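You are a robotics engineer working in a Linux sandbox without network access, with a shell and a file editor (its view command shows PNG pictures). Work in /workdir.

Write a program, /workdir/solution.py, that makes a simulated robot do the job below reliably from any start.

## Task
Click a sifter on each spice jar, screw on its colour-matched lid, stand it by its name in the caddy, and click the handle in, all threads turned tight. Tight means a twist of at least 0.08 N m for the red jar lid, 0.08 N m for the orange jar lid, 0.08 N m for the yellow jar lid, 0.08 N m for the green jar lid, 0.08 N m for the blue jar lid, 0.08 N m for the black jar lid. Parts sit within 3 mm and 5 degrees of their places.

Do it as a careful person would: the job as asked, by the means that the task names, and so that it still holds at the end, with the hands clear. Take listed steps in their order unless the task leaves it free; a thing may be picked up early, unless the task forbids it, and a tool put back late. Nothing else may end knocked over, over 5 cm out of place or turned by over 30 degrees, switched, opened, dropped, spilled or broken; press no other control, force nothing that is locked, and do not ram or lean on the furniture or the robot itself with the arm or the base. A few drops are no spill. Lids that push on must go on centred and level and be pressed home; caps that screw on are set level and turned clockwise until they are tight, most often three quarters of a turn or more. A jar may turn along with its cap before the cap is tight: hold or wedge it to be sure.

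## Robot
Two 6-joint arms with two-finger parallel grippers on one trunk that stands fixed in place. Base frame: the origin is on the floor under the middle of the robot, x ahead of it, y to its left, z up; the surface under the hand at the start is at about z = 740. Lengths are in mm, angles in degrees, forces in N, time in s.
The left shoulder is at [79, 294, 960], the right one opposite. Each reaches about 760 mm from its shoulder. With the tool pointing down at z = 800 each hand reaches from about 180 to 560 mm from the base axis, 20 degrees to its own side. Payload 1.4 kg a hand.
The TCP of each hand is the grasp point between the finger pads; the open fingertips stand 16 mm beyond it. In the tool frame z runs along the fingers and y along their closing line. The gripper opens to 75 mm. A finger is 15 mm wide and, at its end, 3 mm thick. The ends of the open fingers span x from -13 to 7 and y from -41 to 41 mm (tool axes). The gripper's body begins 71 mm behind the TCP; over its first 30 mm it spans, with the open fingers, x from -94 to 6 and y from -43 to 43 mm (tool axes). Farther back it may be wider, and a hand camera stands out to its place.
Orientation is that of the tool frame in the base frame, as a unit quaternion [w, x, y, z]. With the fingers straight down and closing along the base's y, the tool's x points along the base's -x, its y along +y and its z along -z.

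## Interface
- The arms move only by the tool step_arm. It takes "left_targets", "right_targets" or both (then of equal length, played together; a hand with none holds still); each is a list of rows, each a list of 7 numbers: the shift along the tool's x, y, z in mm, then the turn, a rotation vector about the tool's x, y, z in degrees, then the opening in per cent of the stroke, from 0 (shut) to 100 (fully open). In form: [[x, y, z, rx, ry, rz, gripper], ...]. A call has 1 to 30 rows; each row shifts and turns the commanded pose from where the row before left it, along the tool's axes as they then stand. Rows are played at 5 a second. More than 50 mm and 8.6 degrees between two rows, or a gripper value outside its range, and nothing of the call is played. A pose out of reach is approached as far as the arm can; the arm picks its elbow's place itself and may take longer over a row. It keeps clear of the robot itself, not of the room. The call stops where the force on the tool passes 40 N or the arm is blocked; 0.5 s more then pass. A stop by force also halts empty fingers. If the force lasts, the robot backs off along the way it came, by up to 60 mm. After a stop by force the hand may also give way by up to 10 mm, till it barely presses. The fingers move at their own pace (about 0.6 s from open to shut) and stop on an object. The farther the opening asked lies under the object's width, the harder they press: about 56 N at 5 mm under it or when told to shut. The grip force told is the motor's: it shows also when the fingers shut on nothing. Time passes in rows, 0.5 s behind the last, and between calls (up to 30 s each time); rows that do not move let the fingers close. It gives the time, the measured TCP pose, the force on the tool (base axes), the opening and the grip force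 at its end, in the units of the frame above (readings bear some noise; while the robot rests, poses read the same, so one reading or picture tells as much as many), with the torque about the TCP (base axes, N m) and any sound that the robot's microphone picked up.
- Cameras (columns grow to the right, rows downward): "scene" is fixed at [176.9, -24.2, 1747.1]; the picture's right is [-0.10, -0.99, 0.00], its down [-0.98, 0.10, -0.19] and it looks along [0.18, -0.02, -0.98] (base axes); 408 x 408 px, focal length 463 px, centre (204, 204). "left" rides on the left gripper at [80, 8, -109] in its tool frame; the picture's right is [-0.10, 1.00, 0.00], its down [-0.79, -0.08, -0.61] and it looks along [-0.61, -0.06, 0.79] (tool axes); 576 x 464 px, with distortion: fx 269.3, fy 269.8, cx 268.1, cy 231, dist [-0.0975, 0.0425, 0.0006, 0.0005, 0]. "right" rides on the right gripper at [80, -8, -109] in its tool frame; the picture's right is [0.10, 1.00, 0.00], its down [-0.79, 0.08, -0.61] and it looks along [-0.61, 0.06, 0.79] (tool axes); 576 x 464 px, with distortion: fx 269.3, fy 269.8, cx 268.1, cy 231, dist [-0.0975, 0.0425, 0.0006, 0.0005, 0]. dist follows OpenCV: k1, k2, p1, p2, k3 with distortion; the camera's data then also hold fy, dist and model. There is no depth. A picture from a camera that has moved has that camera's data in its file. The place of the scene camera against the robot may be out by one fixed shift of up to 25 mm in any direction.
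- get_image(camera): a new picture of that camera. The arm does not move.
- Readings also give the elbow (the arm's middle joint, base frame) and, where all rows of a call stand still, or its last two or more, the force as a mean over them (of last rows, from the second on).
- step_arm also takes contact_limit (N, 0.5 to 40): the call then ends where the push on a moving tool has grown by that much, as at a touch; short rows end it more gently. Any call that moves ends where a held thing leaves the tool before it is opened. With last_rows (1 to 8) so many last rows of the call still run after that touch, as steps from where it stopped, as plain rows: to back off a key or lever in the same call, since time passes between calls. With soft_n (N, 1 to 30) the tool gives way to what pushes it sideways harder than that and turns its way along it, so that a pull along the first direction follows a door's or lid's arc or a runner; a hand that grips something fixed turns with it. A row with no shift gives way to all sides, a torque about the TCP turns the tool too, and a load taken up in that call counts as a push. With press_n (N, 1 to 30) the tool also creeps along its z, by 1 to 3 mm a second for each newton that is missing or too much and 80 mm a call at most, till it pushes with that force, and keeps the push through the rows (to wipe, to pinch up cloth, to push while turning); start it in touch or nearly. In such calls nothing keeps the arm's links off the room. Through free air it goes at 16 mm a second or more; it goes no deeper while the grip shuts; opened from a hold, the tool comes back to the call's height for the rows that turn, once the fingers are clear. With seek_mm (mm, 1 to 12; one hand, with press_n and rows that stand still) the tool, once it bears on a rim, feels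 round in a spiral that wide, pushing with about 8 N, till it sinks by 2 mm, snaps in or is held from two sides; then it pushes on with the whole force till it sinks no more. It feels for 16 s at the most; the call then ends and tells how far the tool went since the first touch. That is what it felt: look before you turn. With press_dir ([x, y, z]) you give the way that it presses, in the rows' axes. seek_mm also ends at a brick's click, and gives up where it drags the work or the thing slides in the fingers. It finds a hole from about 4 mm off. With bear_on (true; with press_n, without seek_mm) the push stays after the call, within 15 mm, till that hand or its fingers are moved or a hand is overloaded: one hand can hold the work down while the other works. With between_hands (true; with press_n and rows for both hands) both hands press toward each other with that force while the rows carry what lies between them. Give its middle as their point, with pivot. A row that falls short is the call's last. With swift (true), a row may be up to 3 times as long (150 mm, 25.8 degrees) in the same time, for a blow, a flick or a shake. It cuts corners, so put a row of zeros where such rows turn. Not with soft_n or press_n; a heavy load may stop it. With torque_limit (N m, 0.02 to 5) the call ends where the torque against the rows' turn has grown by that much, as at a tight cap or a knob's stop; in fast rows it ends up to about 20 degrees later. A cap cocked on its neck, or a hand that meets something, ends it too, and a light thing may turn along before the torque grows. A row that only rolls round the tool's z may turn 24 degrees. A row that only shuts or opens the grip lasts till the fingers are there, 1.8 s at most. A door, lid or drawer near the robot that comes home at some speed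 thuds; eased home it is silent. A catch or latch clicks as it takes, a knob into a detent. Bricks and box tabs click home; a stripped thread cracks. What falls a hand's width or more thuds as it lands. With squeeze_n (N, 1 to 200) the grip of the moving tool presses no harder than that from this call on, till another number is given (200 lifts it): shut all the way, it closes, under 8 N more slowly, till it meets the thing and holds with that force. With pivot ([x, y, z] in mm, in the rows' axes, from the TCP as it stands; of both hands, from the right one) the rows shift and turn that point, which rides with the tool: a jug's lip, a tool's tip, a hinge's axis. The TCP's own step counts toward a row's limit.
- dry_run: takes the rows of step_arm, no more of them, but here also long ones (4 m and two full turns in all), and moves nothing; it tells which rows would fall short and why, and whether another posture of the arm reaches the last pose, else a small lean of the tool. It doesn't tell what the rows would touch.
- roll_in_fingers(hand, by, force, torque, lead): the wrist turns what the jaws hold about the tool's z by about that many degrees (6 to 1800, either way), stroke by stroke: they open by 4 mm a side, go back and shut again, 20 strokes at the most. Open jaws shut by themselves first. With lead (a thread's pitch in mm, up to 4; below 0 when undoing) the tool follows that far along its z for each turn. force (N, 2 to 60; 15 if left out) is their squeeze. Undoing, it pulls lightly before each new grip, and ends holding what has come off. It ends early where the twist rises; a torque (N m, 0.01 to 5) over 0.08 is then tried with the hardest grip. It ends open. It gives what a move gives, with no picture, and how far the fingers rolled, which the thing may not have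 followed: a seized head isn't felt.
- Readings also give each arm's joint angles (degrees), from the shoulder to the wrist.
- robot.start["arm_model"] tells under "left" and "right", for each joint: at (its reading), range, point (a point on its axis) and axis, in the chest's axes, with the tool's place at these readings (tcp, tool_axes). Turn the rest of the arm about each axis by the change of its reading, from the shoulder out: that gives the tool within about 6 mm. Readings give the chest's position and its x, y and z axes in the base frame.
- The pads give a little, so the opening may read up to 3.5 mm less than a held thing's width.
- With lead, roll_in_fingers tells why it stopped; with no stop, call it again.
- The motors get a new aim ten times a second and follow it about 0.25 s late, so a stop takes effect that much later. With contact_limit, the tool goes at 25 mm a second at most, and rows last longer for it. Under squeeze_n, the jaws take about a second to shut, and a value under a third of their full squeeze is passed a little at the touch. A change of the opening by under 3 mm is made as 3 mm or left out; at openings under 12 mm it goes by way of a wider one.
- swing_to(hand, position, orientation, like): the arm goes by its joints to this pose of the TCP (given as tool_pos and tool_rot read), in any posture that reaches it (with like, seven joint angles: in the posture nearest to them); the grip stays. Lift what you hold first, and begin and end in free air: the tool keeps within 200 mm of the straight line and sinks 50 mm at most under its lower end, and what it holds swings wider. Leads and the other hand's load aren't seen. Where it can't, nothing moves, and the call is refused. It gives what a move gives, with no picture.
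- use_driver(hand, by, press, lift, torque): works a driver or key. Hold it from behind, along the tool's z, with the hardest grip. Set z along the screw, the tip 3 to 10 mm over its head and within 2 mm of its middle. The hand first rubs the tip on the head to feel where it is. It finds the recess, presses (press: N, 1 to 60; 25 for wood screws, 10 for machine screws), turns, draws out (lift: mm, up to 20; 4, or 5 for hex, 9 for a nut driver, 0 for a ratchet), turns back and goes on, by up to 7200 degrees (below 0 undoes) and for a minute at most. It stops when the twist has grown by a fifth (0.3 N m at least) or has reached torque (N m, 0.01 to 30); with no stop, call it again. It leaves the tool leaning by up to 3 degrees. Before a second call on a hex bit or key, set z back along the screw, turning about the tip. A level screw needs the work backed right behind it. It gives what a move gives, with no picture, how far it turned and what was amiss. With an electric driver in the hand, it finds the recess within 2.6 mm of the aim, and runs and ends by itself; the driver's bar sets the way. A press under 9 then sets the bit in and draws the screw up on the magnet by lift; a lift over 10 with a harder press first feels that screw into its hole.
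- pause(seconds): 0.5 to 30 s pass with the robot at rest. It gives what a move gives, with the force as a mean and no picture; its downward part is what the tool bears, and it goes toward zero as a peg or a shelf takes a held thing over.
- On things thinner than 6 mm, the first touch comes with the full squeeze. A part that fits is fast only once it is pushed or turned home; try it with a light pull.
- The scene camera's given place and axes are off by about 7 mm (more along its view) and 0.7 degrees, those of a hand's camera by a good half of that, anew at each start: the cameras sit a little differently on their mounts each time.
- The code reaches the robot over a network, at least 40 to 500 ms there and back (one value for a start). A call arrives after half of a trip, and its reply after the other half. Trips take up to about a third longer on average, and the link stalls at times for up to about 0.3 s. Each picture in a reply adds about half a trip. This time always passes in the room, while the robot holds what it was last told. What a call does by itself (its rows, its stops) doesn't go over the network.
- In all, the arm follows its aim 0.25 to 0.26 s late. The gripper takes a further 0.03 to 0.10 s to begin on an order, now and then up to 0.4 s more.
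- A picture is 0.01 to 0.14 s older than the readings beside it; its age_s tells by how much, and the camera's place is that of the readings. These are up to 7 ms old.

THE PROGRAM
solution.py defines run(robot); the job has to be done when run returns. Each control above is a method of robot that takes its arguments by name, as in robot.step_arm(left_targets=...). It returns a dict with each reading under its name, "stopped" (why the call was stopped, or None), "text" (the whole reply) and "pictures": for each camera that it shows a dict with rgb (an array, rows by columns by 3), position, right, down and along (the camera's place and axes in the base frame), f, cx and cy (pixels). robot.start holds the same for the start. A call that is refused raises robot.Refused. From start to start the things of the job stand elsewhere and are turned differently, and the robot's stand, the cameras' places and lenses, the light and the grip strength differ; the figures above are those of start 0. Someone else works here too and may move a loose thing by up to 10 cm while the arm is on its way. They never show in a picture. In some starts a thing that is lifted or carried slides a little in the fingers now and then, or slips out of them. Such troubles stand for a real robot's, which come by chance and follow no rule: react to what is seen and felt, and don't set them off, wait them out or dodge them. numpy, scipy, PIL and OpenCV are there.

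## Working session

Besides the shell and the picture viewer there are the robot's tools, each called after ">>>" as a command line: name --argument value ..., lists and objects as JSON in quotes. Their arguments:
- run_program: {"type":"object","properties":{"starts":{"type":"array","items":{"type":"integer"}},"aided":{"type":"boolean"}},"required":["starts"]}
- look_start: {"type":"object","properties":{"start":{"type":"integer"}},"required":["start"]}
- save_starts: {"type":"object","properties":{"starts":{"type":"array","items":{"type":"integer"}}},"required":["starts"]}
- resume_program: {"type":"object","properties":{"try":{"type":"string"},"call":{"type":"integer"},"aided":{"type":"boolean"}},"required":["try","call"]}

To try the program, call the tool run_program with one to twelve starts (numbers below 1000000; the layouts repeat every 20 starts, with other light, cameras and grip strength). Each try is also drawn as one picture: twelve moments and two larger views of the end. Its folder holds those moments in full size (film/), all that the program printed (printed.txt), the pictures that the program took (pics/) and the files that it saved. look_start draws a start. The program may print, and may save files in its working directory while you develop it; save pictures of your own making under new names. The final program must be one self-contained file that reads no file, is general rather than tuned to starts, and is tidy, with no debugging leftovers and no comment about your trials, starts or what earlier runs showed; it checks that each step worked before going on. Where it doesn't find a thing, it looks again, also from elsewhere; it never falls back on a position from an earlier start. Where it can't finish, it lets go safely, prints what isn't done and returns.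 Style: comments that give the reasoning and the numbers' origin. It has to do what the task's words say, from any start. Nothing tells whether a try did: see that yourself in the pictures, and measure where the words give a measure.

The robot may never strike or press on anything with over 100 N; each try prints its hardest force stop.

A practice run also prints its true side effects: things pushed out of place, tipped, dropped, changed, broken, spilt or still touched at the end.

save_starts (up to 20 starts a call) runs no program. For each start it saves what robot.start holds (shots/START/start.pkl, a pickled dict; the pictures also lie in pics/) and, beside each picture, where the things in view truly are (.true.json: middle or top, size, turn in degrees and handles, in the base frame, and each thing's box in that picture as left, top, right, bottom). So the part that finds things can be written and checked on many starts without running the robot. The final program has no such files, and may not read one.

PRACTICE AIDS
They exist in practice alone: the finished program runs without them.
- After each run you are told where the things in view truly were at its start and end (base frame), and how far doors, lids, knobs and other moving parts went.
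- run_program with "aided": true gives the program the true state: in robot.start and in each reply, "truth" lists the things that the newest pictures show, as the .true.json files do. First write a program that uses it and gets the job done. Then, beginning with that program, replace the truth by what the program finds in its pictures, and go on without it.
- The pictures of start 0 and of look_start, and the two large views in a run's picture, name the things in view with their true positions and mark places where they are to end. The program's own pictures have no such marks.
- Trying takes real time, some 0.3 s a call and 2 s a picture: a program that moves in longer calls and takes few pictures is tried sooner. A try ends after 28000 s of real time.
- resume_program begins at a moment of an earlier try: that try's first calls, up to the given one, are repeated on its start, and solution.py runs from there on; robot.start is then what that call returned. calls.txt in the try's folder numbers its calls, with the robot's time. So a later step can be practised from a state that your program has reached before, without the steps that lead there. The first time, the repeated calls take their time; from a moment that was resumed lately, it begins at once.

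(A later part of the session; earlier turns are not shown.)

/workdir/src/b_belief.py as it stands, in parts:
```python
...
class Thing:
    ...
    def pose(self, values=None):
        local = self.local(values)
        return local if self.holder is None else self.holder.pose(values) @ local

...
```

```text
Setback: the sifter isn't to be seen in its place.
Setback: the sifter isn't to be seen in its place.
Setback: the sifter isn't to be seen in its place.
Setback: the sifter isn't to be seen in its place.
Setback: the sifter isn't to be seen in its place.
Setback: the sifter isn't to be seen in its place.
Setback: the sifter isn't to be seen in its place.
Setback: the sifter isn't to be seen in its place.
Setback: the sifter isn't to be seen in its place.
Not done: the green jar lacks its sifter, tight lid, place in the caddy; the blue jar lacks its tight lid, place in the caddy; the black jar lacks its sifter, tight lid, place in the caddy; the red jar lacks its tight lid, place in the caddy; the orange jar lacks its sifter, tight lid, place in the caddy; the yellow jar lacks its sifter, tight lid, place in the caddy; the handle isn't clicked in.

start 64: the program ran to its end; ended at 3197 s after 1745 calls; force stops 4, the hardest at 40 N; side effects: none; picture: runs/020_start64/film.png
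truly, at the start (base frame, mm): spice caddy middle [481.0, -60.0, 755.0], turned -90.0 degrees; paprika jar middle [619.0, -290.0, 780.0], turned -129.0 degrees; cayenne jar middle [418.0, -375.0, 780.0], turned 152.0 degrees; curry jar middle [411.0, -237.0, 780.0], turned 83.0 degrees; thyme jar middle [604.0, -160.0, 780.0], turned 164.0 degrees; garlic jar middle [539.0, -315.0, 780.0], turned -120.0 degrees; pepper jar middle [730.0, -357.0, 780.0], turned 152.0 degrees; sifter middle [338.0, -245.0, 745.0], turned -63.0 degrees; red jar lid middle [431.0, 181.0, 751.0], turned -90.0 degrees; sifter middle [256.0, -151.0, 745.0], turned -65.0 degrees; orange jar lid middle [499.0, 172.0, 751.0], turned -165.0 degrees; sifter middle [252.0, 18.0, 745.0], turned -63.0 degrees; yellow jar lid middle [324.0, 96.0, 751.0], turned -80.0 degrees; sifter middle [346.0, -154.0, 745.0], turned -154.0 degrees; green jar lid middle [402.0, 102.0, 751.0], turned -139.0 degrees; sifter middle [326.0, -77.0, 745.0], turned -111.0 degrees
truly, at the end (base frame, mm): spice caddy middle [483.0, -58.0, 755.0], turned -90.0 degrees; paprika jar middle [446.0, 8.0, 788.0], turned -151.0 degrees; cayenne jar middle [446.0, -59.0, 788.0], turned 123.0 degrees; curry jar middle [448.0, -124.0, 788.0], turned -65.0 degrees; thyme jar middle [515.0, 3.0, 791.0], turned 160.0 degrees; garlic jar middle [519.0, -59.0, 788.0], turned -66.0 degrees; pepper jar middle [519.0, -125.0, 788.0], turned 139.0 degrees; red jar lid middle [446.0, 8.0, 822.0], turned -135.0 degrees; orange jar lid middle [446.0, -59.0, 822.0], turned 89.0 degrees; yellow jar lid middle [448.0, -124.0, 821.0], turned 74.0 degrees; green jar lid middle [511.0, -1.0, 824.0], turned 112.0 degrees; blue jar lid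 middle [519.0, -59.0, 821.0], turned 138.0 degrees; black jar lid middle [519.0, -125.0, 821.0], turned 99.0 degrees; caddy handle middle [619.0, 125.0, 816.0], turned -60.0 degrees
Setback: the sifter didn't click on the orange jar.
Setback: the green jar keeps landing on the rim of the caddy.
Setback: the blue jar keeps landing on the rim of the caddy.
Setback: the fingers shut to 0 mm on the blue jar.
Setback: the caddy isn't to be seen in its place.
Setback: the black jar keeps landing on the rim of the caddy.
Setback: the black jar keeps landing on the rim of the caddy.
Setback: the black jar doesn't lie in the fingers as it should.
Setback: the black jar isn't to be seen in its place.
Setback: the orange jar keeps landing on the rim of the caddy.
Setback: the orange jar has been moved.
Setback: the orange jar doesn't lie in the fingers as it should.
Setback: the orange jar isn't to be seen in its place.
Setback: the orange jar keeps landing on the rim of the caddy.
Setback: the orange jar isn't to be seen in its place.
Setback: the orange jar keeps landing on the rim of the caddy.
Setback: the yellow jar doesn't lie in the fingers as it should.
Setback: the yellow jar has been moved.
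Setback: the yellow jar doesn't lie in the fingers as it should.
Setback: the yellow jar isn't to be seen in its place.
Setback: the left arm stopped short: stopped in row 13 (left hand): the force on the tool passed its limit at 40 N (the readings are from after the stop); the commanded pose is now the measured one.
Setback: the stand has been moved.
Setback: out of the left arm's reach.
Setback: the stand isn't to be seen in its place.
Setback: out of the left arm's reach.
Setback: the left arm stopped short: stopped in row 2 (left hand): the force on the tool passed its limit at 40 N (the readings are from after the stop); the commanded pose is now the measured one.
Setback: the left arm stopped short: stopped in row 2 (left hand): the force on the tool passed its limit at 40 N (the readings are from after the stop); the commanded pose is now the measured one.
Setback: the left arm stopped short: stopped in row 4 (left hand): the force on the tool passed its limit at 40 N (the readings are from after the stop); the commanded pose is now the measured one.
Setback: out of the left arm's reach.
Setback: the stand isn't to be seen in its place.
Setback: the stand isn't to be seen in its place.
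Setback: the handle keeps landing on the rim of the stand.
Setback: the stand isn't to be seen in its place.
Not done: the handle isn't clicked in.

start 65: the program ran to its end; ended at 1388 s after 742 calls; force stops 3, the hardest at 42 N; side effects: none; picture: runs/020_start65/film.png
truly, at the start (base frame, mm): spice caddy middle [514.0, -109.0, 755.0], turned -136.0 degrees; paprika jar middle [400.0, -331.0, 780.0], turned -152.0 degrees; cayenne jar middle [236.0, -221.0, 780.0], turned 115.0 degrees; curry jar middle [380.0, -228.0, 780.0], turned 1.0 degrees; thyme jar middle [501.0, -308.0, 780.0], turned -136.0 degrees; garlic jar middle [338.0, -293.0, 780.0], turned 54.0 degrees; pepper jar middle [237.0, -359.0, 780.0], turned -112.0 degrees; sifter middle [308.0, -11.0, 745.0], turned -164.0 degrees; red jar lid middle [645.0, 106.0, 751.0], turned -135.0 degrees; sifter middle [350.0, 36.0, 745.0], turned -135.0 degrees; orange jar lid middle [691.0, 41.0, 751.0], turned -138.0 degrees; sifter middle [392.0, 91.0, 745.0], turned -135.0 degrees; yellow jar lid middle [478.0, 154.0, 751.0], turned 105.0 degrees; sifter middle [328.0, -90.0, 745.0], turned -43.0 degrees; green jar lid middle [551.0, 75.0, 751.0], turned 1.0 degrees; sifter middle [397.0, -28.0, 745.0], turned -110.0 degrees
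truly, at the end (base frame, mm): spice caddy middle [514.0, -109.0, 755.0], turned -136.0 degrees; paprika jar middle [538.0, -37.0, 788.0], turned -93.0 degrees; cayenne jar middle [489.0, -84.0, 788.0], turned 135.0 degrees; curry jar middle [442.0, -128.0, 788.0], turned 5.0 degrees; thyme jar middle [586.0, -91.0, 788.0], turned -141.0 degrees; garlic jar middle [539.0, -136.0, 788.0], turned -119.0 degrees; pepper jar middle [492.0, -179.0, 788.0], turned -104.0 degrees; sifter middle [539.0, -136.0, 825.0], turned -24.0 degrees; red jar lid middle [538.0, -37.0, 822.0], turned -129.0 degrees; sifter middle [538.0, -37.0, 825.0], turned -130.0 degrees; orange jar lid middle [489.0, -84.0, 821.0], turned 176.0 degrees; sifter middle [492.0, -179.0, 825.0], turned 148.0 degrees; yellow jar lid middle [442.0, -128.0, 821.0], turned 104.0 degrees; green jar lid middle [586.0, -91.0, 821.0], turned -60.0 degrees; blue jar lid middle [539.0, -136.0, 821.0], turned 1.0 degrees; sifter middle [442.0, -128.0, 825.0], turned 131.0 degrees
Setback: the right arm stopped short: out of reach.
Setback: the right arm stopped short: stopped in row 3 (right hand): the force on the tool passed its limit at 40 N (the readings are from after the stop); the commanded pose is now the measured one.
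Setback: the right arm stopped short: stopped in row 3 (right hand): the force on the tool passed its limit at 42 N (the readings are from after the stop); the commanded pose is now the measured one.
Setback: the blue jar isn't to be seen in its place.
Setback: the right arm stopped short: stopped in row 5 (right hand): the force on the tool passed its limit at 40 N (the readings are from after the stop); the commanded pose is now the measured one.
Setback: the right arm stopped short: out of reach.
Setback: the right arm stopped short: stopped in row 7 (right hand): the held thing left the tool; the commanded pose is now the measured one.
Setback: the red jar isn't to be seen in its place.
Setback: the red jar has been moved.
Setback: the right arm stopped short: out of reach.
The job is done.

start 66: the program ran to its end; ended at 2166 s after 1080 calls; force stops 2, the hardest at 40 N; side effects: none; picture: runs/020_start66/film.png
truly, at the start (base frame, mm): spice caddy middle [455.0, -5.0, 755.0], turned 175.0 degrees; paprika jar middle [512.0, -158.0, 780.0], turned -76.0 degrees; cayenne jar middle [391.0, -356.0, 780.0], turned -150.0 degrees; curry jar middle [388.0, -146.0, 780.0], turned -51.0 degrees; thyme jar middle [581.0, -175.0, 780.0], turned -171.0 degrees; garlic jar middle [362.0, -248.0, 780.0], turned -100.0 degrees; pepper jar middle [476.0, -251.0, 780.0], turned -106.0 degrees; sifter middle [201.0, -101.0, 745.0], turned -106.0 degrees; red jar lid middle [373.0, 223.0, 751.0], turned -86.0 degrees; sifter middle [202.0, -31.0, 745.0], turned -102.0 degrees; orange jar lid middle [464.0, 231.0, 751.0], turned -91.0 degrees; sifter middle [284.0, 19.0, 745.0], turned -88.0 degrees; yellow jar lid middle [260.0, 159.0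, 751.0], turned -77.0 degrees; sifter middle [296.0, -171.0, 745.0], turned 152.0 degrees; green jar lid middle [387.0, 143.0, 751.0], turned 90.0 degrees; sifter middle [292.0, -50.0, 745.0], turned 94.0 degrees
truly, at the end (base frame, mm): spice caddy middle [455.0, -5.0, 755.0], turned 175.0 degrees; paprika jar middle [299.0, -318.0, 780.0], turned -145.0 degrees; cayenne jar middle [346.0, -377.0, 780.0], turned 153.0 degrees; curry jar middle [389.0, -147.0, 780.0], turned -50.0 degrees; thyme jar middle [449.0, -434.0, 780.0], turned 129.0 degrees; garlic jar middle [361.0, -242.0, 780.0], turned -137.0 degrees; pepper jar middle [473.0, -249.0, 780.0], turned -137.0 degrees; red jar lid middle [299.0, -318.0, 814.0], turned 150.0 degrees; orange jar lid middle [346.0, -377.0, 814.0], turned 67.0 degrees; sifter middle [389.0, -147.0, 817.0], turned -116.0 degrees; yellow jar lid middle [329.0, -470.0, 751.0], turned -154.0 degrees; green jar lid middle [449.0, -434.0, 814.0], turned -23.0 degrees; blue jar lid middle [361.0, -242.0, 813.0], turned 127.0 degrees; black jar lid middle [473.0, -249.0, 813.0], turned -117.0 degrees; caddy handle middle [560.0, 152.0, 816.0], turned -100.0 degrees
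Setback: the right arm stopped short: stopped in row 5 (right hand): the force on the tool passed its limit at 40 N (the readings are from after the stop); the commanded pose is now the measured one.
Setback: the right arm stopped short: stopped in row 5 (right hand): the force on the tool passed its limit at 40 N (the readings are from after the stop); the commanded pose is now the measured one.
Setback: the yellow jar isn't to be seen in its place.
Setback: the yellow jar isn't to be seen in its place.
Setback: the yellow jar isn't to be seen in its place.
Setback: the yellow jar isn't to be seen in its place.
Setback: the yellow jar isn't to be seen in its place.
Setback: the yellow jar isn't to be seen in its place.
Setback: the yellow jar isn't to be seen in its place.
Setback: the yellow jar isn't to be seen in its place.
Setback: the yellow jar isn't to be seen in its place.
Setback: the yellow jar isn't to be seen in its place.
Setback: the yellow jar isn't to be seen in its place.
Setback: the yellow jar isn't to be seen in its place.
Setback: the yellow jar isn't to be seen in its place.
Setback: the yellow jar isn't to be seen in its place.
Setback: the yellow jar isn't to be seen in its place.
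Setback: the yellow jar isn't to be seen in its place.
Setback: the yellow jar isn't to be seen in its place.
Setback: the yellow jar isn't to be seen in its place.
Setback: the yellow jar isn't to be seen in its place.
Setback: the yellow jar isn't to be seen in its place.
Setback: the yellow jar isn't to be seen in its place.
Setback: the yellow jar isn't to be seen in its place.
Setback: the yellow jar isn't to be seen in its place.
Setback: the yellow jar isn't to be seen in its place.
Setback: the yellow jar isn't to be seen in its place.
Setback: the yellow jar isn't to be seen in its place.
Setback: the yellow jar isn't to be seen in its place.
Setback: the yellow jar isn't to be seen in its place.
Not done: the green jar lacks its place in the caddy; the blue jar lacks its place in the caddy; the black jar lacks its place in the caddy; the red jar lacks its place in the caddy; the orange jar lacks its place in the caddy; the yellow jar lacks its tight lid, place in the caddy; the handle isn't clicked in.

start 67: the program ran to its end; ended at 877 s after 309 calls; force stops 1, the hardest at 40 N; side effects: none; picture: runs/020_start67/film.png
truly, at the start (base frame, mm): spice caddy middle [504.0, -73.0, 755.0], turned 164.0 degrees; paprika jar middle [600.0, -302.0, 780.0], turned -111.0 degrees; cayenne jar middle [411.0, -461.0, 780.0], turned 66.0 degrees; curry jar middle [346.0, -175.0, 780.0], turned -90.0 degrees; thyme jar middle [521.0, -266.0, 780.0], turned -149.0 degrees; garlic jar middle [400.0, -264.0, 780.0], turned -78.0 degrees; pepper jar middle [616.0, -385.0, 780.0], turned -139.0 degrees; sifter middle [316.0, -259.0, 745.0], turned 13.0 degrees; red jar lid middle [358.0, 173.0, 751.0], turned -104.0 degrees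; sifter middle [223.0, -190.0, 745.0], turned -95.0 degrees; orange jar lid middle [437.0, 203.0, 751.0], turned -75.0 degrees; sifter middle [195.0, 6.0, 745.0], turned -83.0 degrees; yellow jar lid middle [221.0, 83.0, 751.0], turned -116.0 degrees; sifter middle [237.0, -117.0, 745.0], turned -62.0 degrees; green jar lid middle [370.0, 92.0, 751.0], turned 179.0 degrees; sifter middle [329.0, -111.0, 745.0], turned 134.0 degrees
truly, at the end (base frame, mm): spice caddy middle [504.0, -73.0, 755.0], turned 164.0 degrees; paprika jar middle [331.0, -394.0, 780.0], turned -159.0 degrees; cayenne jar middle [411.0, -461.0, 780.0], turned 66.0 degrees; curry jar middle [346.0, -175.0, 780.0], turned -90.0 degrees; thyme jar middle [400.0, -397.0, 762.0], turned 65.0 degrees; garlic jar middle [400.0, -264.0, 780.0], turned -78.0 degrees; pepper jar middle [442.0, -363.0, 780.0], turned -140.0 degrees; sifter middle [560.0, -350.0, 745.0], turned -78.0 degrees; red jar lid middle [358.0, 173.0, 751.0], turned -104.0 degrees; sifter middle [331.0, -394.0, 817.0], turned -176.0 degrees; orange jar lid middle [437.0, 203.0, 751.0], turned -75.0 degrees; sifter middle [195.0, 6.0, 745.0], turned -83.0 degrees; yellow jar lid middle [221.0, 83.0, 751.0], turned -116.0 degrees; sifter middle [400.0, -264.0, 817.0], turned -121.0 degrees; green jar lid middle [370.0, 92.0, 751.0], turned 179.0 degrees; sifter middle [329.0, -111.0, 745.0], turned 134.0 degrees
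Setback: the right arm stopped short: stopped in row 17 (right hand): the force on the tool passed its limit at 40 N (the readings are from after the stop); the commanded pose is now the measured one.
The green jar can't be found.
Setback: the sifter doesn't lie in the fingers as it should.
Setback: the sifter has been moved.
Setback: the sifter isn't to be seen in its place.
Setback: the sifter isn't to be seen in its place.
Setback: the sifter isn't to be seen in its place.
Setback: the sifter isn't to be seen in its place.
Setback: the sifter isn't to be seen in its place.
Setback: the sifter isn't to be seen in its place.
Setback: the sifter isn't to be seen in its place.
Setback: the sifter isn't to be seen in its place.
Setback: the sifter isn't to be seen in its place.
Setback: the sifter isn't to be seen in its place.
Setback: the sifter isn't to be seen in its place.
Setback: the sifter isn't to be seen in its place.
Setback: the sifter isn't to be seen in its place.
Setback: the sifter isn't to be seen in its place.
Setback: the sifter isn't to be seen in its place.
Setback: the sifter isn't to be seen in its place.
Setback: the sifter isn't to be seen in its place.
Setback: the sifter isn't to be seen in its place.
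Setback: the sifter isn't to be seen in its place.
Setback: the sifter isn't to be seen in its place.
Setback: the sifter isn't to be seen in its place.
Setback: the sifter isn't to be seen in its place.
Setback: the sifter isn't to be seen in its place.
Setback: the sifter isn't to be seen in its place.
Setback: the sifter isn't to be seen in its place.
Setback: the sifter isn't to be seen in its place.
Setback: the sifter isn't to be seen in its place.
Not done: the green jar lacks its sifter, tight lid, place in the caddy; the blue jar lacks its tight lid, place in the caddy; the black jar lacks its sifter, tight lid, place in the caddy; the red jar lacks its tight lid, place in the caddy; the orange jar lacks its sifter, tight lid, place in the caddy; the yellow jar lacks its sifter, tight lid, place in the caddy; the handle isn't clicked in.

start 68: the program ran to its end; ended at 1806 s after 870 calls; force stops 0; side effects: none; picture: runs/020_start68/film.png
truly, at the start (base frame, mm): spice caddy middle [531.0, -105.0, 755.0], turned -25.0 degrees; paprika jar middle [581.0, -350.0, 780.0], turned -115.0 degrees; cayenne jar middle [429.0, -380.0, 780.0], turned -22.0 degrees; curry jar middle [462.0, -271.0, 780.0], turned -36.0 degrees; thyme jar middle [646.0, -268.0, 780.0], turned -126.0 degrees; garlic jar middle [501.0, -370.0, 780.0], turned -101.0 degrees; pepper jar middle [452.0, -460.0, 780.0], turned -40.0 degrees; sifter middle [313.0, -258.0, 745.0], turned -95.0 degrees; red jar lid middle [438.0, 122.0, 751.0], turned -87.0 degrees; sifter middle [282.0, -150.0, 745.0], turned -85.0 degrees; orange jar lid middle [521.0, 117.0, 751.0], turned -93.0 degrees; sifter middle [254.0, -39.0, 745.0], turned -51.0 degrees;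 yellow jar lid middle [286.0, 33.0, 751.0], turned -87.0 degrees; sifter middle [367.0, -181.0, 745.0], turned -103.0 degrees; green jar lid middle [428.0, 55.0, 751.0], turned -81.0 degrees; sifter middle [345.0, -116.0, 745.0], turned 60.0 degrees
truly, at the end (base frame, mm): spice caddy middle [532.0, -105.0, 755.0], turned -25.0 degrees; paprika jar middle [456.0, -110.0, 788.0], turned 155.0 degrees; cayenne jar middle [516.0, -137.0, 788.0], turned -119.0 degrees; curry jar middle [576.0, -165.0, 788.0], turned -43.0 degrees; thyme jar middle [485.0, -45.0, 788.0], turned -155.0 degrees; garlic jar middle [546.0, -72.0, 788.0], turned -95.0 degrees; pepper jar middle [606.0, -100.0, 788.0], turned -28.0 degrees; red jar lid middle [456.0, -110.0, 821.0], turned 109.0 degrees; orange jar lid middle [516.0, -137.0, 821.0], turned 125.0 degrees; yellow jar lid middle [576.0, -165.0, 821.0], turned -135.0 degrees; green jar lid middle [485.0, -45.0, 821.0], turned -29.0 degrees; blue jar lid middle [546.0, -72.0, 821.0], turned -64.0 degrees; black jar lid middle [606.0, -100.0, 821.0], turned -154.0 degrees; caddy handle middle [531.0, -104.0, 820.0], turned 155.0 degrees
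Setback: the right arm stopped short: stopped in row 6 (right hand): the held thing left the tool; the commanded pose is now the measured one.
Setback: the red lid has been moved.
Setback: the blue jar doesn't lie in the fingers as it should.
Setback: the blue jar isn't to be seen in its place.
Setback: the left arm stopped short: stopped in row 11 (left hand): the held thing left the tool; the commanded pose is now the measured one.
Setback: the red jar keeps landing on the rim of the caddy.
The job is done.

start 69: the program ran to its end; ended at 943 s after 590 calls; force stops 1, the hardest at 40 N; side effects: none; picture: runs/020_start69/film.png
truly, at the start (base frame, mm): spice caddy middle [523.0, 56.0, 755.0], turned -90.0 degrees; paprika jar middle [603.0, -193.0, 780.0], turned -96.0 degrees; cayenne jar middle [456.0, -289.0, 780.0], turned 140.0 degrees; curry jar middle [416.0, -101.0, 780.0], turned -39.0 degrees; thyme jar middle [515.0, -99.0, 780.0], turned 22.0 degrees; garlic jar middle [533.0, -176.0, 780.0], turned -122.0 degrees; pepper jar middle [540.0, -268.0, 780.0], turned -71.0 degrees; sifter middle [374.0, -209.0, 745.0], turned 99.0 degrees; red jar lid middle [438.0, 270.0, 751.0], turned 106.0 degrees; sifter middle [265.0, -15.0, 745.0], turned -119.0 degrees; orange jar lid middle [511.0, 281.0, 751.0], turned -90.0 degrees; sifter middle [249.0, 94.0, 745.0], turned -109.0 degrees; yellow jar lid middle [278.0, 161.0, 751.0], turned -77.0 degrees; sifter middle [340.0, -32.0, 745.0], turned -170.0 degrees; green jar lid middle [384.0, 161.0, 751.0], turned -78.0 degrees; sifter middle [346.0, 38.0, 745.0], turned -97.0 degrees
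truly, at the end (base frame, mm): spice caddy middle [523.0, 56.0, 755.0], turned -90.0 degrees; paprika jar middle [358.0, -343.0, 780.0], turned -115.0 degrees; cayenne jar middle [456.0, -289.0, 780.0], turned 140.0 degrees; curry jar middle [416.0, -99.0, 780.0], turned -91.0 degrees; thyme jar middle [266.0, -91.0, 780.0], turned 143.0 degrees; garlic jar middle [461.0, -185.0, 780.0], turned -81.0 degrees; pepper jar middle [455.0, -389.0, 780.0], turned -88.0 degrees; sifter middle [461.0, -185.0, 817.0], turned 93.0 degrees; red jar lid middle [438.0, 270.0, 751.0], turned 106.0 degrees; sifter middle [358.0, -343.0, 817.0], turned 169.0 degrees; orange jar lid middle [511.0, 281.0, 751.0], turned -90.0 degrees; yellow jar lid middle [416.0, -99.0, 813.0], turned -44.0 degrees; green jar lid middle [266.0, -91.0, 813.0], turned -1.0 degrees; sifter middle [456.0, -289.0, 817.0], turned -144.0 degrees; blue jar lid middle [509.0, 217.0, 751.0], turned -90.0 degrees; sifter middle [455.0, -389.0, 817.0], turned 170.0 degrees
Setback: the left arm stopped short: stopped in row 6 (left hand): the arm was blocked; the commanded pose is now the measured one.
Setback: the green jar isn't to be seen in its place.
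Setback: the left arm stopped short: stopped in row 8 (left hand): the arm was blocked; the commanded pose is now the measured one.
Setback: the left arm stopped short: stopped in row 5 (left hand): the force on the tool passed its limit at 40 N (the readings are from after the stop); the commanded pose is now the measured one.
Setback: the green jar has been moved.
Setback: the left arm stopped short: out of reach.
Setback: the left arm stopped short: out of reach.
Setback: the left arm stopped short: out of reach.
Setback: the left arm stopped short: out of reach.
Setback: the left arm stopped short: out of reach.
Setback: the left arm stopped short: out of reach.
Setback: the left arm stopped short: out of reach.
Setback: the left arm stopped short: out of reach.
Setback: the left arm stopped short: out of reach.
Setback: the left arm stopped short: out of reach.
Setback: the left arm stopped short: out of reach.
Setback: the left arm stopped short: out of reach.
Setback: the left arm stopped short: out of reach.
Setback: the left arm stopped short: out of reach.
Setback: the left arm stopped short: out of reach.
Setback: the left arm stopped short: out of reach.
Setback: the left arm stopped short: out of reach.
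Setback: the left arm stopped short: out of reach.
Setback: the left arm stopped short: out of reach.
Setback: the left arm stopped short: out of reach.
Setback: the left arm stopped short: out of reach.
Setback: the left arm stopped short: out of reach.
Setback: the left arm stopped short: out of reach.
Setback: the left arm stopped short: out of reach.
Setback: the left arm stopped short: out of reach.
Not done: the green jar lacks its tight lid, place in the caddy; the blue jar lacks its tight lid, place in the caddy; the black jar lacks its tight lid, place in the caddy; the red jar lacks its tight lid, place in the caddy; the orange jar lacks its tight lid, place in the caddy; the yellow jar lacks its place in the caddy; the handle isn't clicked in.

start 70: the program ran to its end; ended at 2225 s after 1004 calls; force stops 0; side effects: none; picture: runs/020_start70/film.png
truly, at the start (base frame, mm): spice caddy middle [535.0, -55.0, 755.0], turned -35.0 degrees; paprika jar middle [570.0, -298.0, 780.0], turned 166.0 degrees; cayenne jar middle [336.0, -462.0, 780.0], turned 119.0 degrees; curry jar middle [395.0, -248.0, 780.0], turned -38.0 degrees; thyme jar middle [657.0, -269.0, 780.0], turned 173.0 degrees; garlic jar middle [432.0, -377.0, 780.0], turned 175.0 degrees; pepper jar middle [575.0, -374.0, 780.0], turned -120.0 degrees; sifter middle [331.0, -108.0, 745.0], turned -87.0 degrees; red jar lid middle [410.0, 173.0, 751.0], turned -77.0 degrees; sifter middle [247.0, -62.0, 745.0], turned -85.0 degrees; orange jar lid middle [500.0, 173.0, 751.0], turned -92.0 degrees; sifter middle [255.0, 23.0, 745.0], turned -117.0 degrees; yellow jar lid middle [279.0, 103.0, 751.0], turned -73.0 degrees; sifter middle [252.0, -218.0,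 745.0], turned 130.0 degrees; green jar lid middle [431.0, 105.0, 751.0], turned -90.0 degrees; sifter middle [353.0, -34.0, 745.0], turned 139.0 degrees
truly, at the end (base frame, mm): spice caddy middle [537.0, -54.0, 755.0], turned -35.0 degrees; paprika jar middle [352.0, -383.0, 762.0], turned 50.0 degrees; cayenne jar middle [506.0, -106.0, 810.0], turned 172.0 degrees; curry jar middle [569.0, -121.0, 788.0], turned -69.0 degrees; thyme jar middle [503.0, 15.0, 788.0], turned -161.0 degrees; garlic jar middle [556.0, -24.0, 788.0], turned -179.0 degrees; pepper jar middle [610.0, -62.0, 788.0], turned -49.0 degrees; red jar lid middle [381.0, -408.0, 763.0], turned 51.0 degrees; orange jar lid middle [506.0, -106.0, 843.0], turned -47.0 degrees; yellow jar lid middle [569.0, -121.0, 821.0], turned -146.0 degrees; green jar lid middle [503.0, 15.0, 821.0], turned -133.0 degrees; blue jar lid middle [556.0, -24.0, 821.0], turned -109.0 degrees; black jar lid middle [610.0, -62.0, 822.0], turned -106.0 degrees; caddy handle middle [597.0, 138.0, 816.0], turned -78.0 degrees
Setback: the fingers shut to 0 mm on the red lid.
Setback: the red jar isn't to be seen in its place.
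The red jar can't be found.
Setback: the black jar keeps landing on the rim of the caddy.
Setback: the black jar doesn't lie in the fingers as it should.
Setback: the black jar isn't to be seen in its place.
Setback: the blue jar keeps landing on the rim of the caddy.
Setback: the blue jar isn't to be seen in its place.
Setback: the orange jar doesn't lie in the fingers as it should.
Setback: the orange jar isn't to be seen in its place.
Setback: the left arm stopped short: stopped in row 15 (left hand): the held thing left the tool; the commanded pose is now the measured one.
The orange jar can't be found.
Not done: the red jar lacks its tight lid, place in the caddy; the orange jar lacks its place in the caddy; the handle isn't clicked in.

start 71: the program ran to its end; ended at 1515 s after 679 calls; force stops 0; side effects: none; picture: runs/020_start71/film.png
truly, at the start (base frame, mm): spice caddy middle [455.0, 39.0, 755.0], turned -171.0 degrees; paprika jar middle [531.0, -202.0, 780.0], turned 153.0 degrees; cayenne jar middle [317.0, -310.0, 780.0], turned -169.0 degrees; curry jar middle [391.0, -143.0, 780.0], turned -177.0 degrees; thyme jar middle [539.0, -110.0, 780.0], turned -113.0 degrees; garlic jar middle [409.0, -292.0, 780.0], turned 73.0 degrees; pepper jar middle [517.0, -283.0, 780.0], turned 174.0 degrees; sifter middle [251.0, -171.0, 745.0], turned -54.0 degrees; red jar lid middle [366.0, 272.0, 751.0], turned 13.0 degrees; sifter middle [221.0, -61.0, 745.0], turned -78.0 degrees; orange jar lid middle [435.0, 273.0, 751.0], turned -95.0 degrees; sifter middle [198.0, 61.0, 745.0], turned -94.0 degrees; yellow jar lid middle [245.0, 214.0, 751.0], turned 139.0 degrees; sifter middle [326.0, -154.0, 745.0], turned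 -26.0 degrees; green jar lid middle [390.0, 187.0, 751.0], turned -117.0 degrees; sifter middle [300.0, -85.0, 745.0], turned -27.0 degrees
truly, at the end (base frame, mm): spice caddy middle [455.0, 39.0, 755.0], turned -171.0 degrees; paprika jar middle [513.0, 84.0, 788.0], turned 178.0 degrees; cayenne jar middle [448.0, 74.0, 788.0], turned -151.0 degrees; curry jar middle [383.0, 64.0, 788.0], turned 168.0 degrees; thyme jar middle [525.0, 15.0, 788.0], turned -78.0 degrees; garlic jar middle [460.0, 4.0, 788.0], turned 69.0 degrees; pepper jar middle [394.0, -7.0, 788.0], turned -136.0 degrees; red jar lid middle [513.0, 84.0, 821.0], turned 38.0 degrees; orange jar lid middle [448.0, 74.0, 821.0], turned 145.0 degrees; yellow jar lid middle [383.0, 64.0, 821.0], turned -43.0 degrees; green jar lid middle [525.0, 15.0, 821.0], turned 172.0 degrees; blue jar lid middle [460.0, 4.0, 822.0], turned -28.0 degrees; black jar lid middle [394.0, -7.0, 821.0], turned 157.0 degrees; caddy handle middle [454.0, 39.0, 820.0], turned -171.0 degrees
Setback: the green jar has been moved.
The job is done.
```

```bash
cd /workdir
cat > sb.sh <<'EOF'
#!/bin/bash
# sb.sh run n [before] [after]
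f=/workdir/runs/$1/log.txt; l=$(grep -n "PRINT" $f | sed -n "$2p" | cut -d: -f1); a=$((l-${3:-8})); b=$((l+${4:-2}))
sed -n "${a},${b}p" $f | sed 's/\.0,/,/g; s/\.0\]/]/g; s/  */ /g; s/ cpu.*//; s/; the commanded pose.*//; s/(the readings.*//; s/PRINT Setback/SB/' | cut -c1-${5:-170}
EOF
chmod +x sb.sh; for a in "62 2 8" "65 2 9" "66 1 7" "69 1 8" "70 1 12"; do set -- $a; echo "== $1"; ./sb.sh 020_start$1 $2 $3 0; done
```

```text
== 62
[220|399] clasped w=44.9 local [-2.3 0. 23.1]
[221|402] bear F=10 miss [ 0.8 3.2 -0.9] z=63.2 hd=57 ft [-2.9 -0.7 9.7] tq=0.060 w=44.9 
[222|405] bear F=10 miss [-0.9 0.9 0.7] z=63.1 hd=-11 ft [0.8 0.9 8.6] tq=0.060 w=44.9 
[223|408] bear F=10 miss [-2.9 1.9 0.1] z=62.5 hd=-76 ft [2.1 1.1 9.7] tq=0.030 w=44.9 
[224|410] bear F=0 miss [-1.5 0.8 0.1] z=62.6 hd=-76 ft [2.5 0.5 0.1] tq=0.000 w=44.9 
[229|422] settled [-0.3 0.2 -1.8] rot [-0.3 0.5 -0.1]
[231|425] clasped w=44.6 local [-0.7 -0. 19.9]
[232|427] bear F=30 miss [-1.8 1.4 -4.3] z=58.1 hd=103 ft [-1.1 -1.2 29.2] tq=0.040 w=44.5 
[233|429] SB: the right arm stopped short: stopped in row 6 (right hand): the arm was blocked
== 65
[424|816] bear F=30 miss [11.5 -3.1 1.2] z=60.6 hd=-17 ft [ 1.2 0.6 29.3] tq=0.170 w=45.1 
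[425|818] bear F=30 miss [15.3 -8.8 0.9] z=61.3 hd=-37 ft [ 1.5 0. 29.6] tq=0.130 w=45.1 
[426|820] bear F=30 miss [ 17.7 -12.3 -7.7] z=53.4 hd=-57 ft [ 1.4 0.7 22.1] tq=0.140 w=44.4 
[427|822] bear F=30 miss [ 15.1 -11.4 -1.7] z=51.4 hd=-76 ft [-0.9 1.5 27.1] tq=0.250 w=44.4 
[428|823] bear F=30 miss [ 13.6 -16.8 -0.3] z=50.9 hd=-99 ft [ 1.6 -1.7 28.4] tq=0.080 w=44.4 
[429|825] bear F=0 miss [ 1.9 -0.9 1.3] z=52.2 hd=-98 ft [-1.4 0.8 0.8] tq=-0.010 w=44.2 
[434|838] settled [ 5.1 1. -0.4] rot [ 0.1 -1.3 -0.2]
[436|841] clasped w=44.0 local [-0.8 0. 21.1]
[437|843] bear F=35 miss [ 4.4 -0.7 -4.1] z=57.8 hd=83 ft [-0.8 -2.5 32.6] tq=0.220 w=44.0 
[438|844] SB: the right arm stopped short: stopped in row 3 (right hand): the force on the tool passed its limit at 40 N 
== 66
[281|562] bear F=10 miss [ 0.3 0.9 -0.4] z=63.6 hd=41 ft [-0.9 0.2 12. ] tq=0.030 w=44.8 
[282|565] bear F=10 miss [ 0.6 -0.4 0.4] z=63.2 hd=-26 ft [ 3. 0.3 10.8] tq=0.020 w=44.8 
[283|568] bear F=10 miss [-0.3 -0.9 0.2] z=62.7 hd=-92 ft [ 2.2 -0. 10.1] tq=0.030 w=44.8 
[284|570] bear F=0 miss [-0.5 0.3 -0.6] z=62.1 hd=-92 ft [ 0.1 0.5 -0.3] tq=0.020 w=44.8 
[287|580] settled [ 0.1 -0.7 -1.8] rot [-0.2 0. -0.1]
[289|582] clasped w=44.6 local [-1.5 0. 19.1]
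[290|584] bear F=30 miss [-1.4 -0.3 -7.3] z=55.0 hd=88 ft [-1.4 -0.6 28. ] tq=0.010 w=44.3 
[291|586] SB: the right arm stopped short: stopped in row 5 (right hand): the force on the tool passed its limit at 40 N 
== 69
[311|553] bear F=10 miss [-0.1 2.4 -1.3] z=62.7 hd=-28 ft [-2.5 3.8 9.4] tq=0.050 w=44.0 
[312|556] bear F=10 miss [-0. 1.2 0.3] z=62.2 hd=-95 ft [-0.3 -0.2 9.4] tq=0.030 w=44.0 
[313|560] bear F=10 miss [ 0.1 0.3 -0. ] z=61.5 hd=-160 ft [ 0.5 -2. 9.5] tq=0.010 w=44.0 
[314|561] bear F=0 miss [0.1 1. 0.1] z=61.5 hd=-160 ft [-1.7 2.4 0.6] tq=0.020 w=44.0 
[319|574] settled [-1.1 1.2 -3.4] rot [ 0.2 0.1 -0.2]
[321|576] clasped w=45.0 local [-1.1 0. 18.6]
[322|579] bear F=30 miss [ 0.7 3.3 -13.4] z=48.9 hd=19 ft [-0.3 -0.1 26.9] tq=0.070 w=44.0 
[323|581] bear F=30 miss [ 0.8 5.8 -4.8] z=43.9 hd=1 ft [-0.2 0.4 29.1] tq=0.180 w=44.0 
[324|582] SB: the left arm stopped short: stopped in row 6 (left hand): the arm was blocked
== 70
[457|1028] pic 82 right n=3 sup=0.93 dhand [-0.1 0. 0.1] held 0.93 d[-3.7 0.1 -0.8 0. -9.2 0. ]
[461|1037] settled [ 0.8 -1.4 1.4] rot [0.8 0.3 0.3]
[463|1042] bear F=4 miss [ 1. -1.6 7.4] z=74.2 hd=93 ft [0.3 0.3 9.1] tq=0.020 w=44.5 
[465|1044] pic 83 right n=3 sup=0.90 dhand [-0. 0.2 0. ] held 0.90 d[-0.7 0. 0.5 0.1 -1.7 0. ]
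[469|1051] settled [-0.6 -1.1 -0.7] rot [0.7 0.1 0.2]
[471|1056] bear F=4 miss [ 1.1 -2. 4.6] z=72.2 hd=93 ft [-1.4 -0.5 9.6] tq=0.040 w=44.2 
[471|1056] turn_lid R red jar (-107.3,92.7)
[472|1060] bear F=10 miss [ 6. -10.3 -1.2] z=69.6 hd=27 ft [-1. -0.2 10.1] tq=0.080 w=44.2 
[473|1063] bear F=10 miss [ -9.2 -14.7 1.1] z=70.0 hd=-40 ft [-0.1 -1.8 9.5] tq=0.050 w=44.2 
[474|1066] bear F=10 miss [-19.4 -0.8 0.1] z=69.4 hd=-107 ft [-0.4 -1.1 11.7] tq=0.060 w=44.2 
[475|1068] bear F=0 miss [-3.2 0.6 -0.5] z=68.9 hd=-107 ft [ 1.6 -0.7 1.6] tq=0.030 w=44.2 
[480|1083] settled [-0.4 -2.5 -0.9] rot [ 0.2 -0.2 -0. ]
[482|1087] SB: the fingers shut to 0 mm on the red lid.
```

```bash
cd /workdir; wc -l src/*.py
```

```text
   204 src/a_geom.py
   159 src/b_belief.py
   262 src/c_arm.py
   339 src/d_measure.py
   136 src/e_find.py
   210 src/f_room.py
   263 src/g_plan.py
   523 src/h_job.py
  2096 total
```

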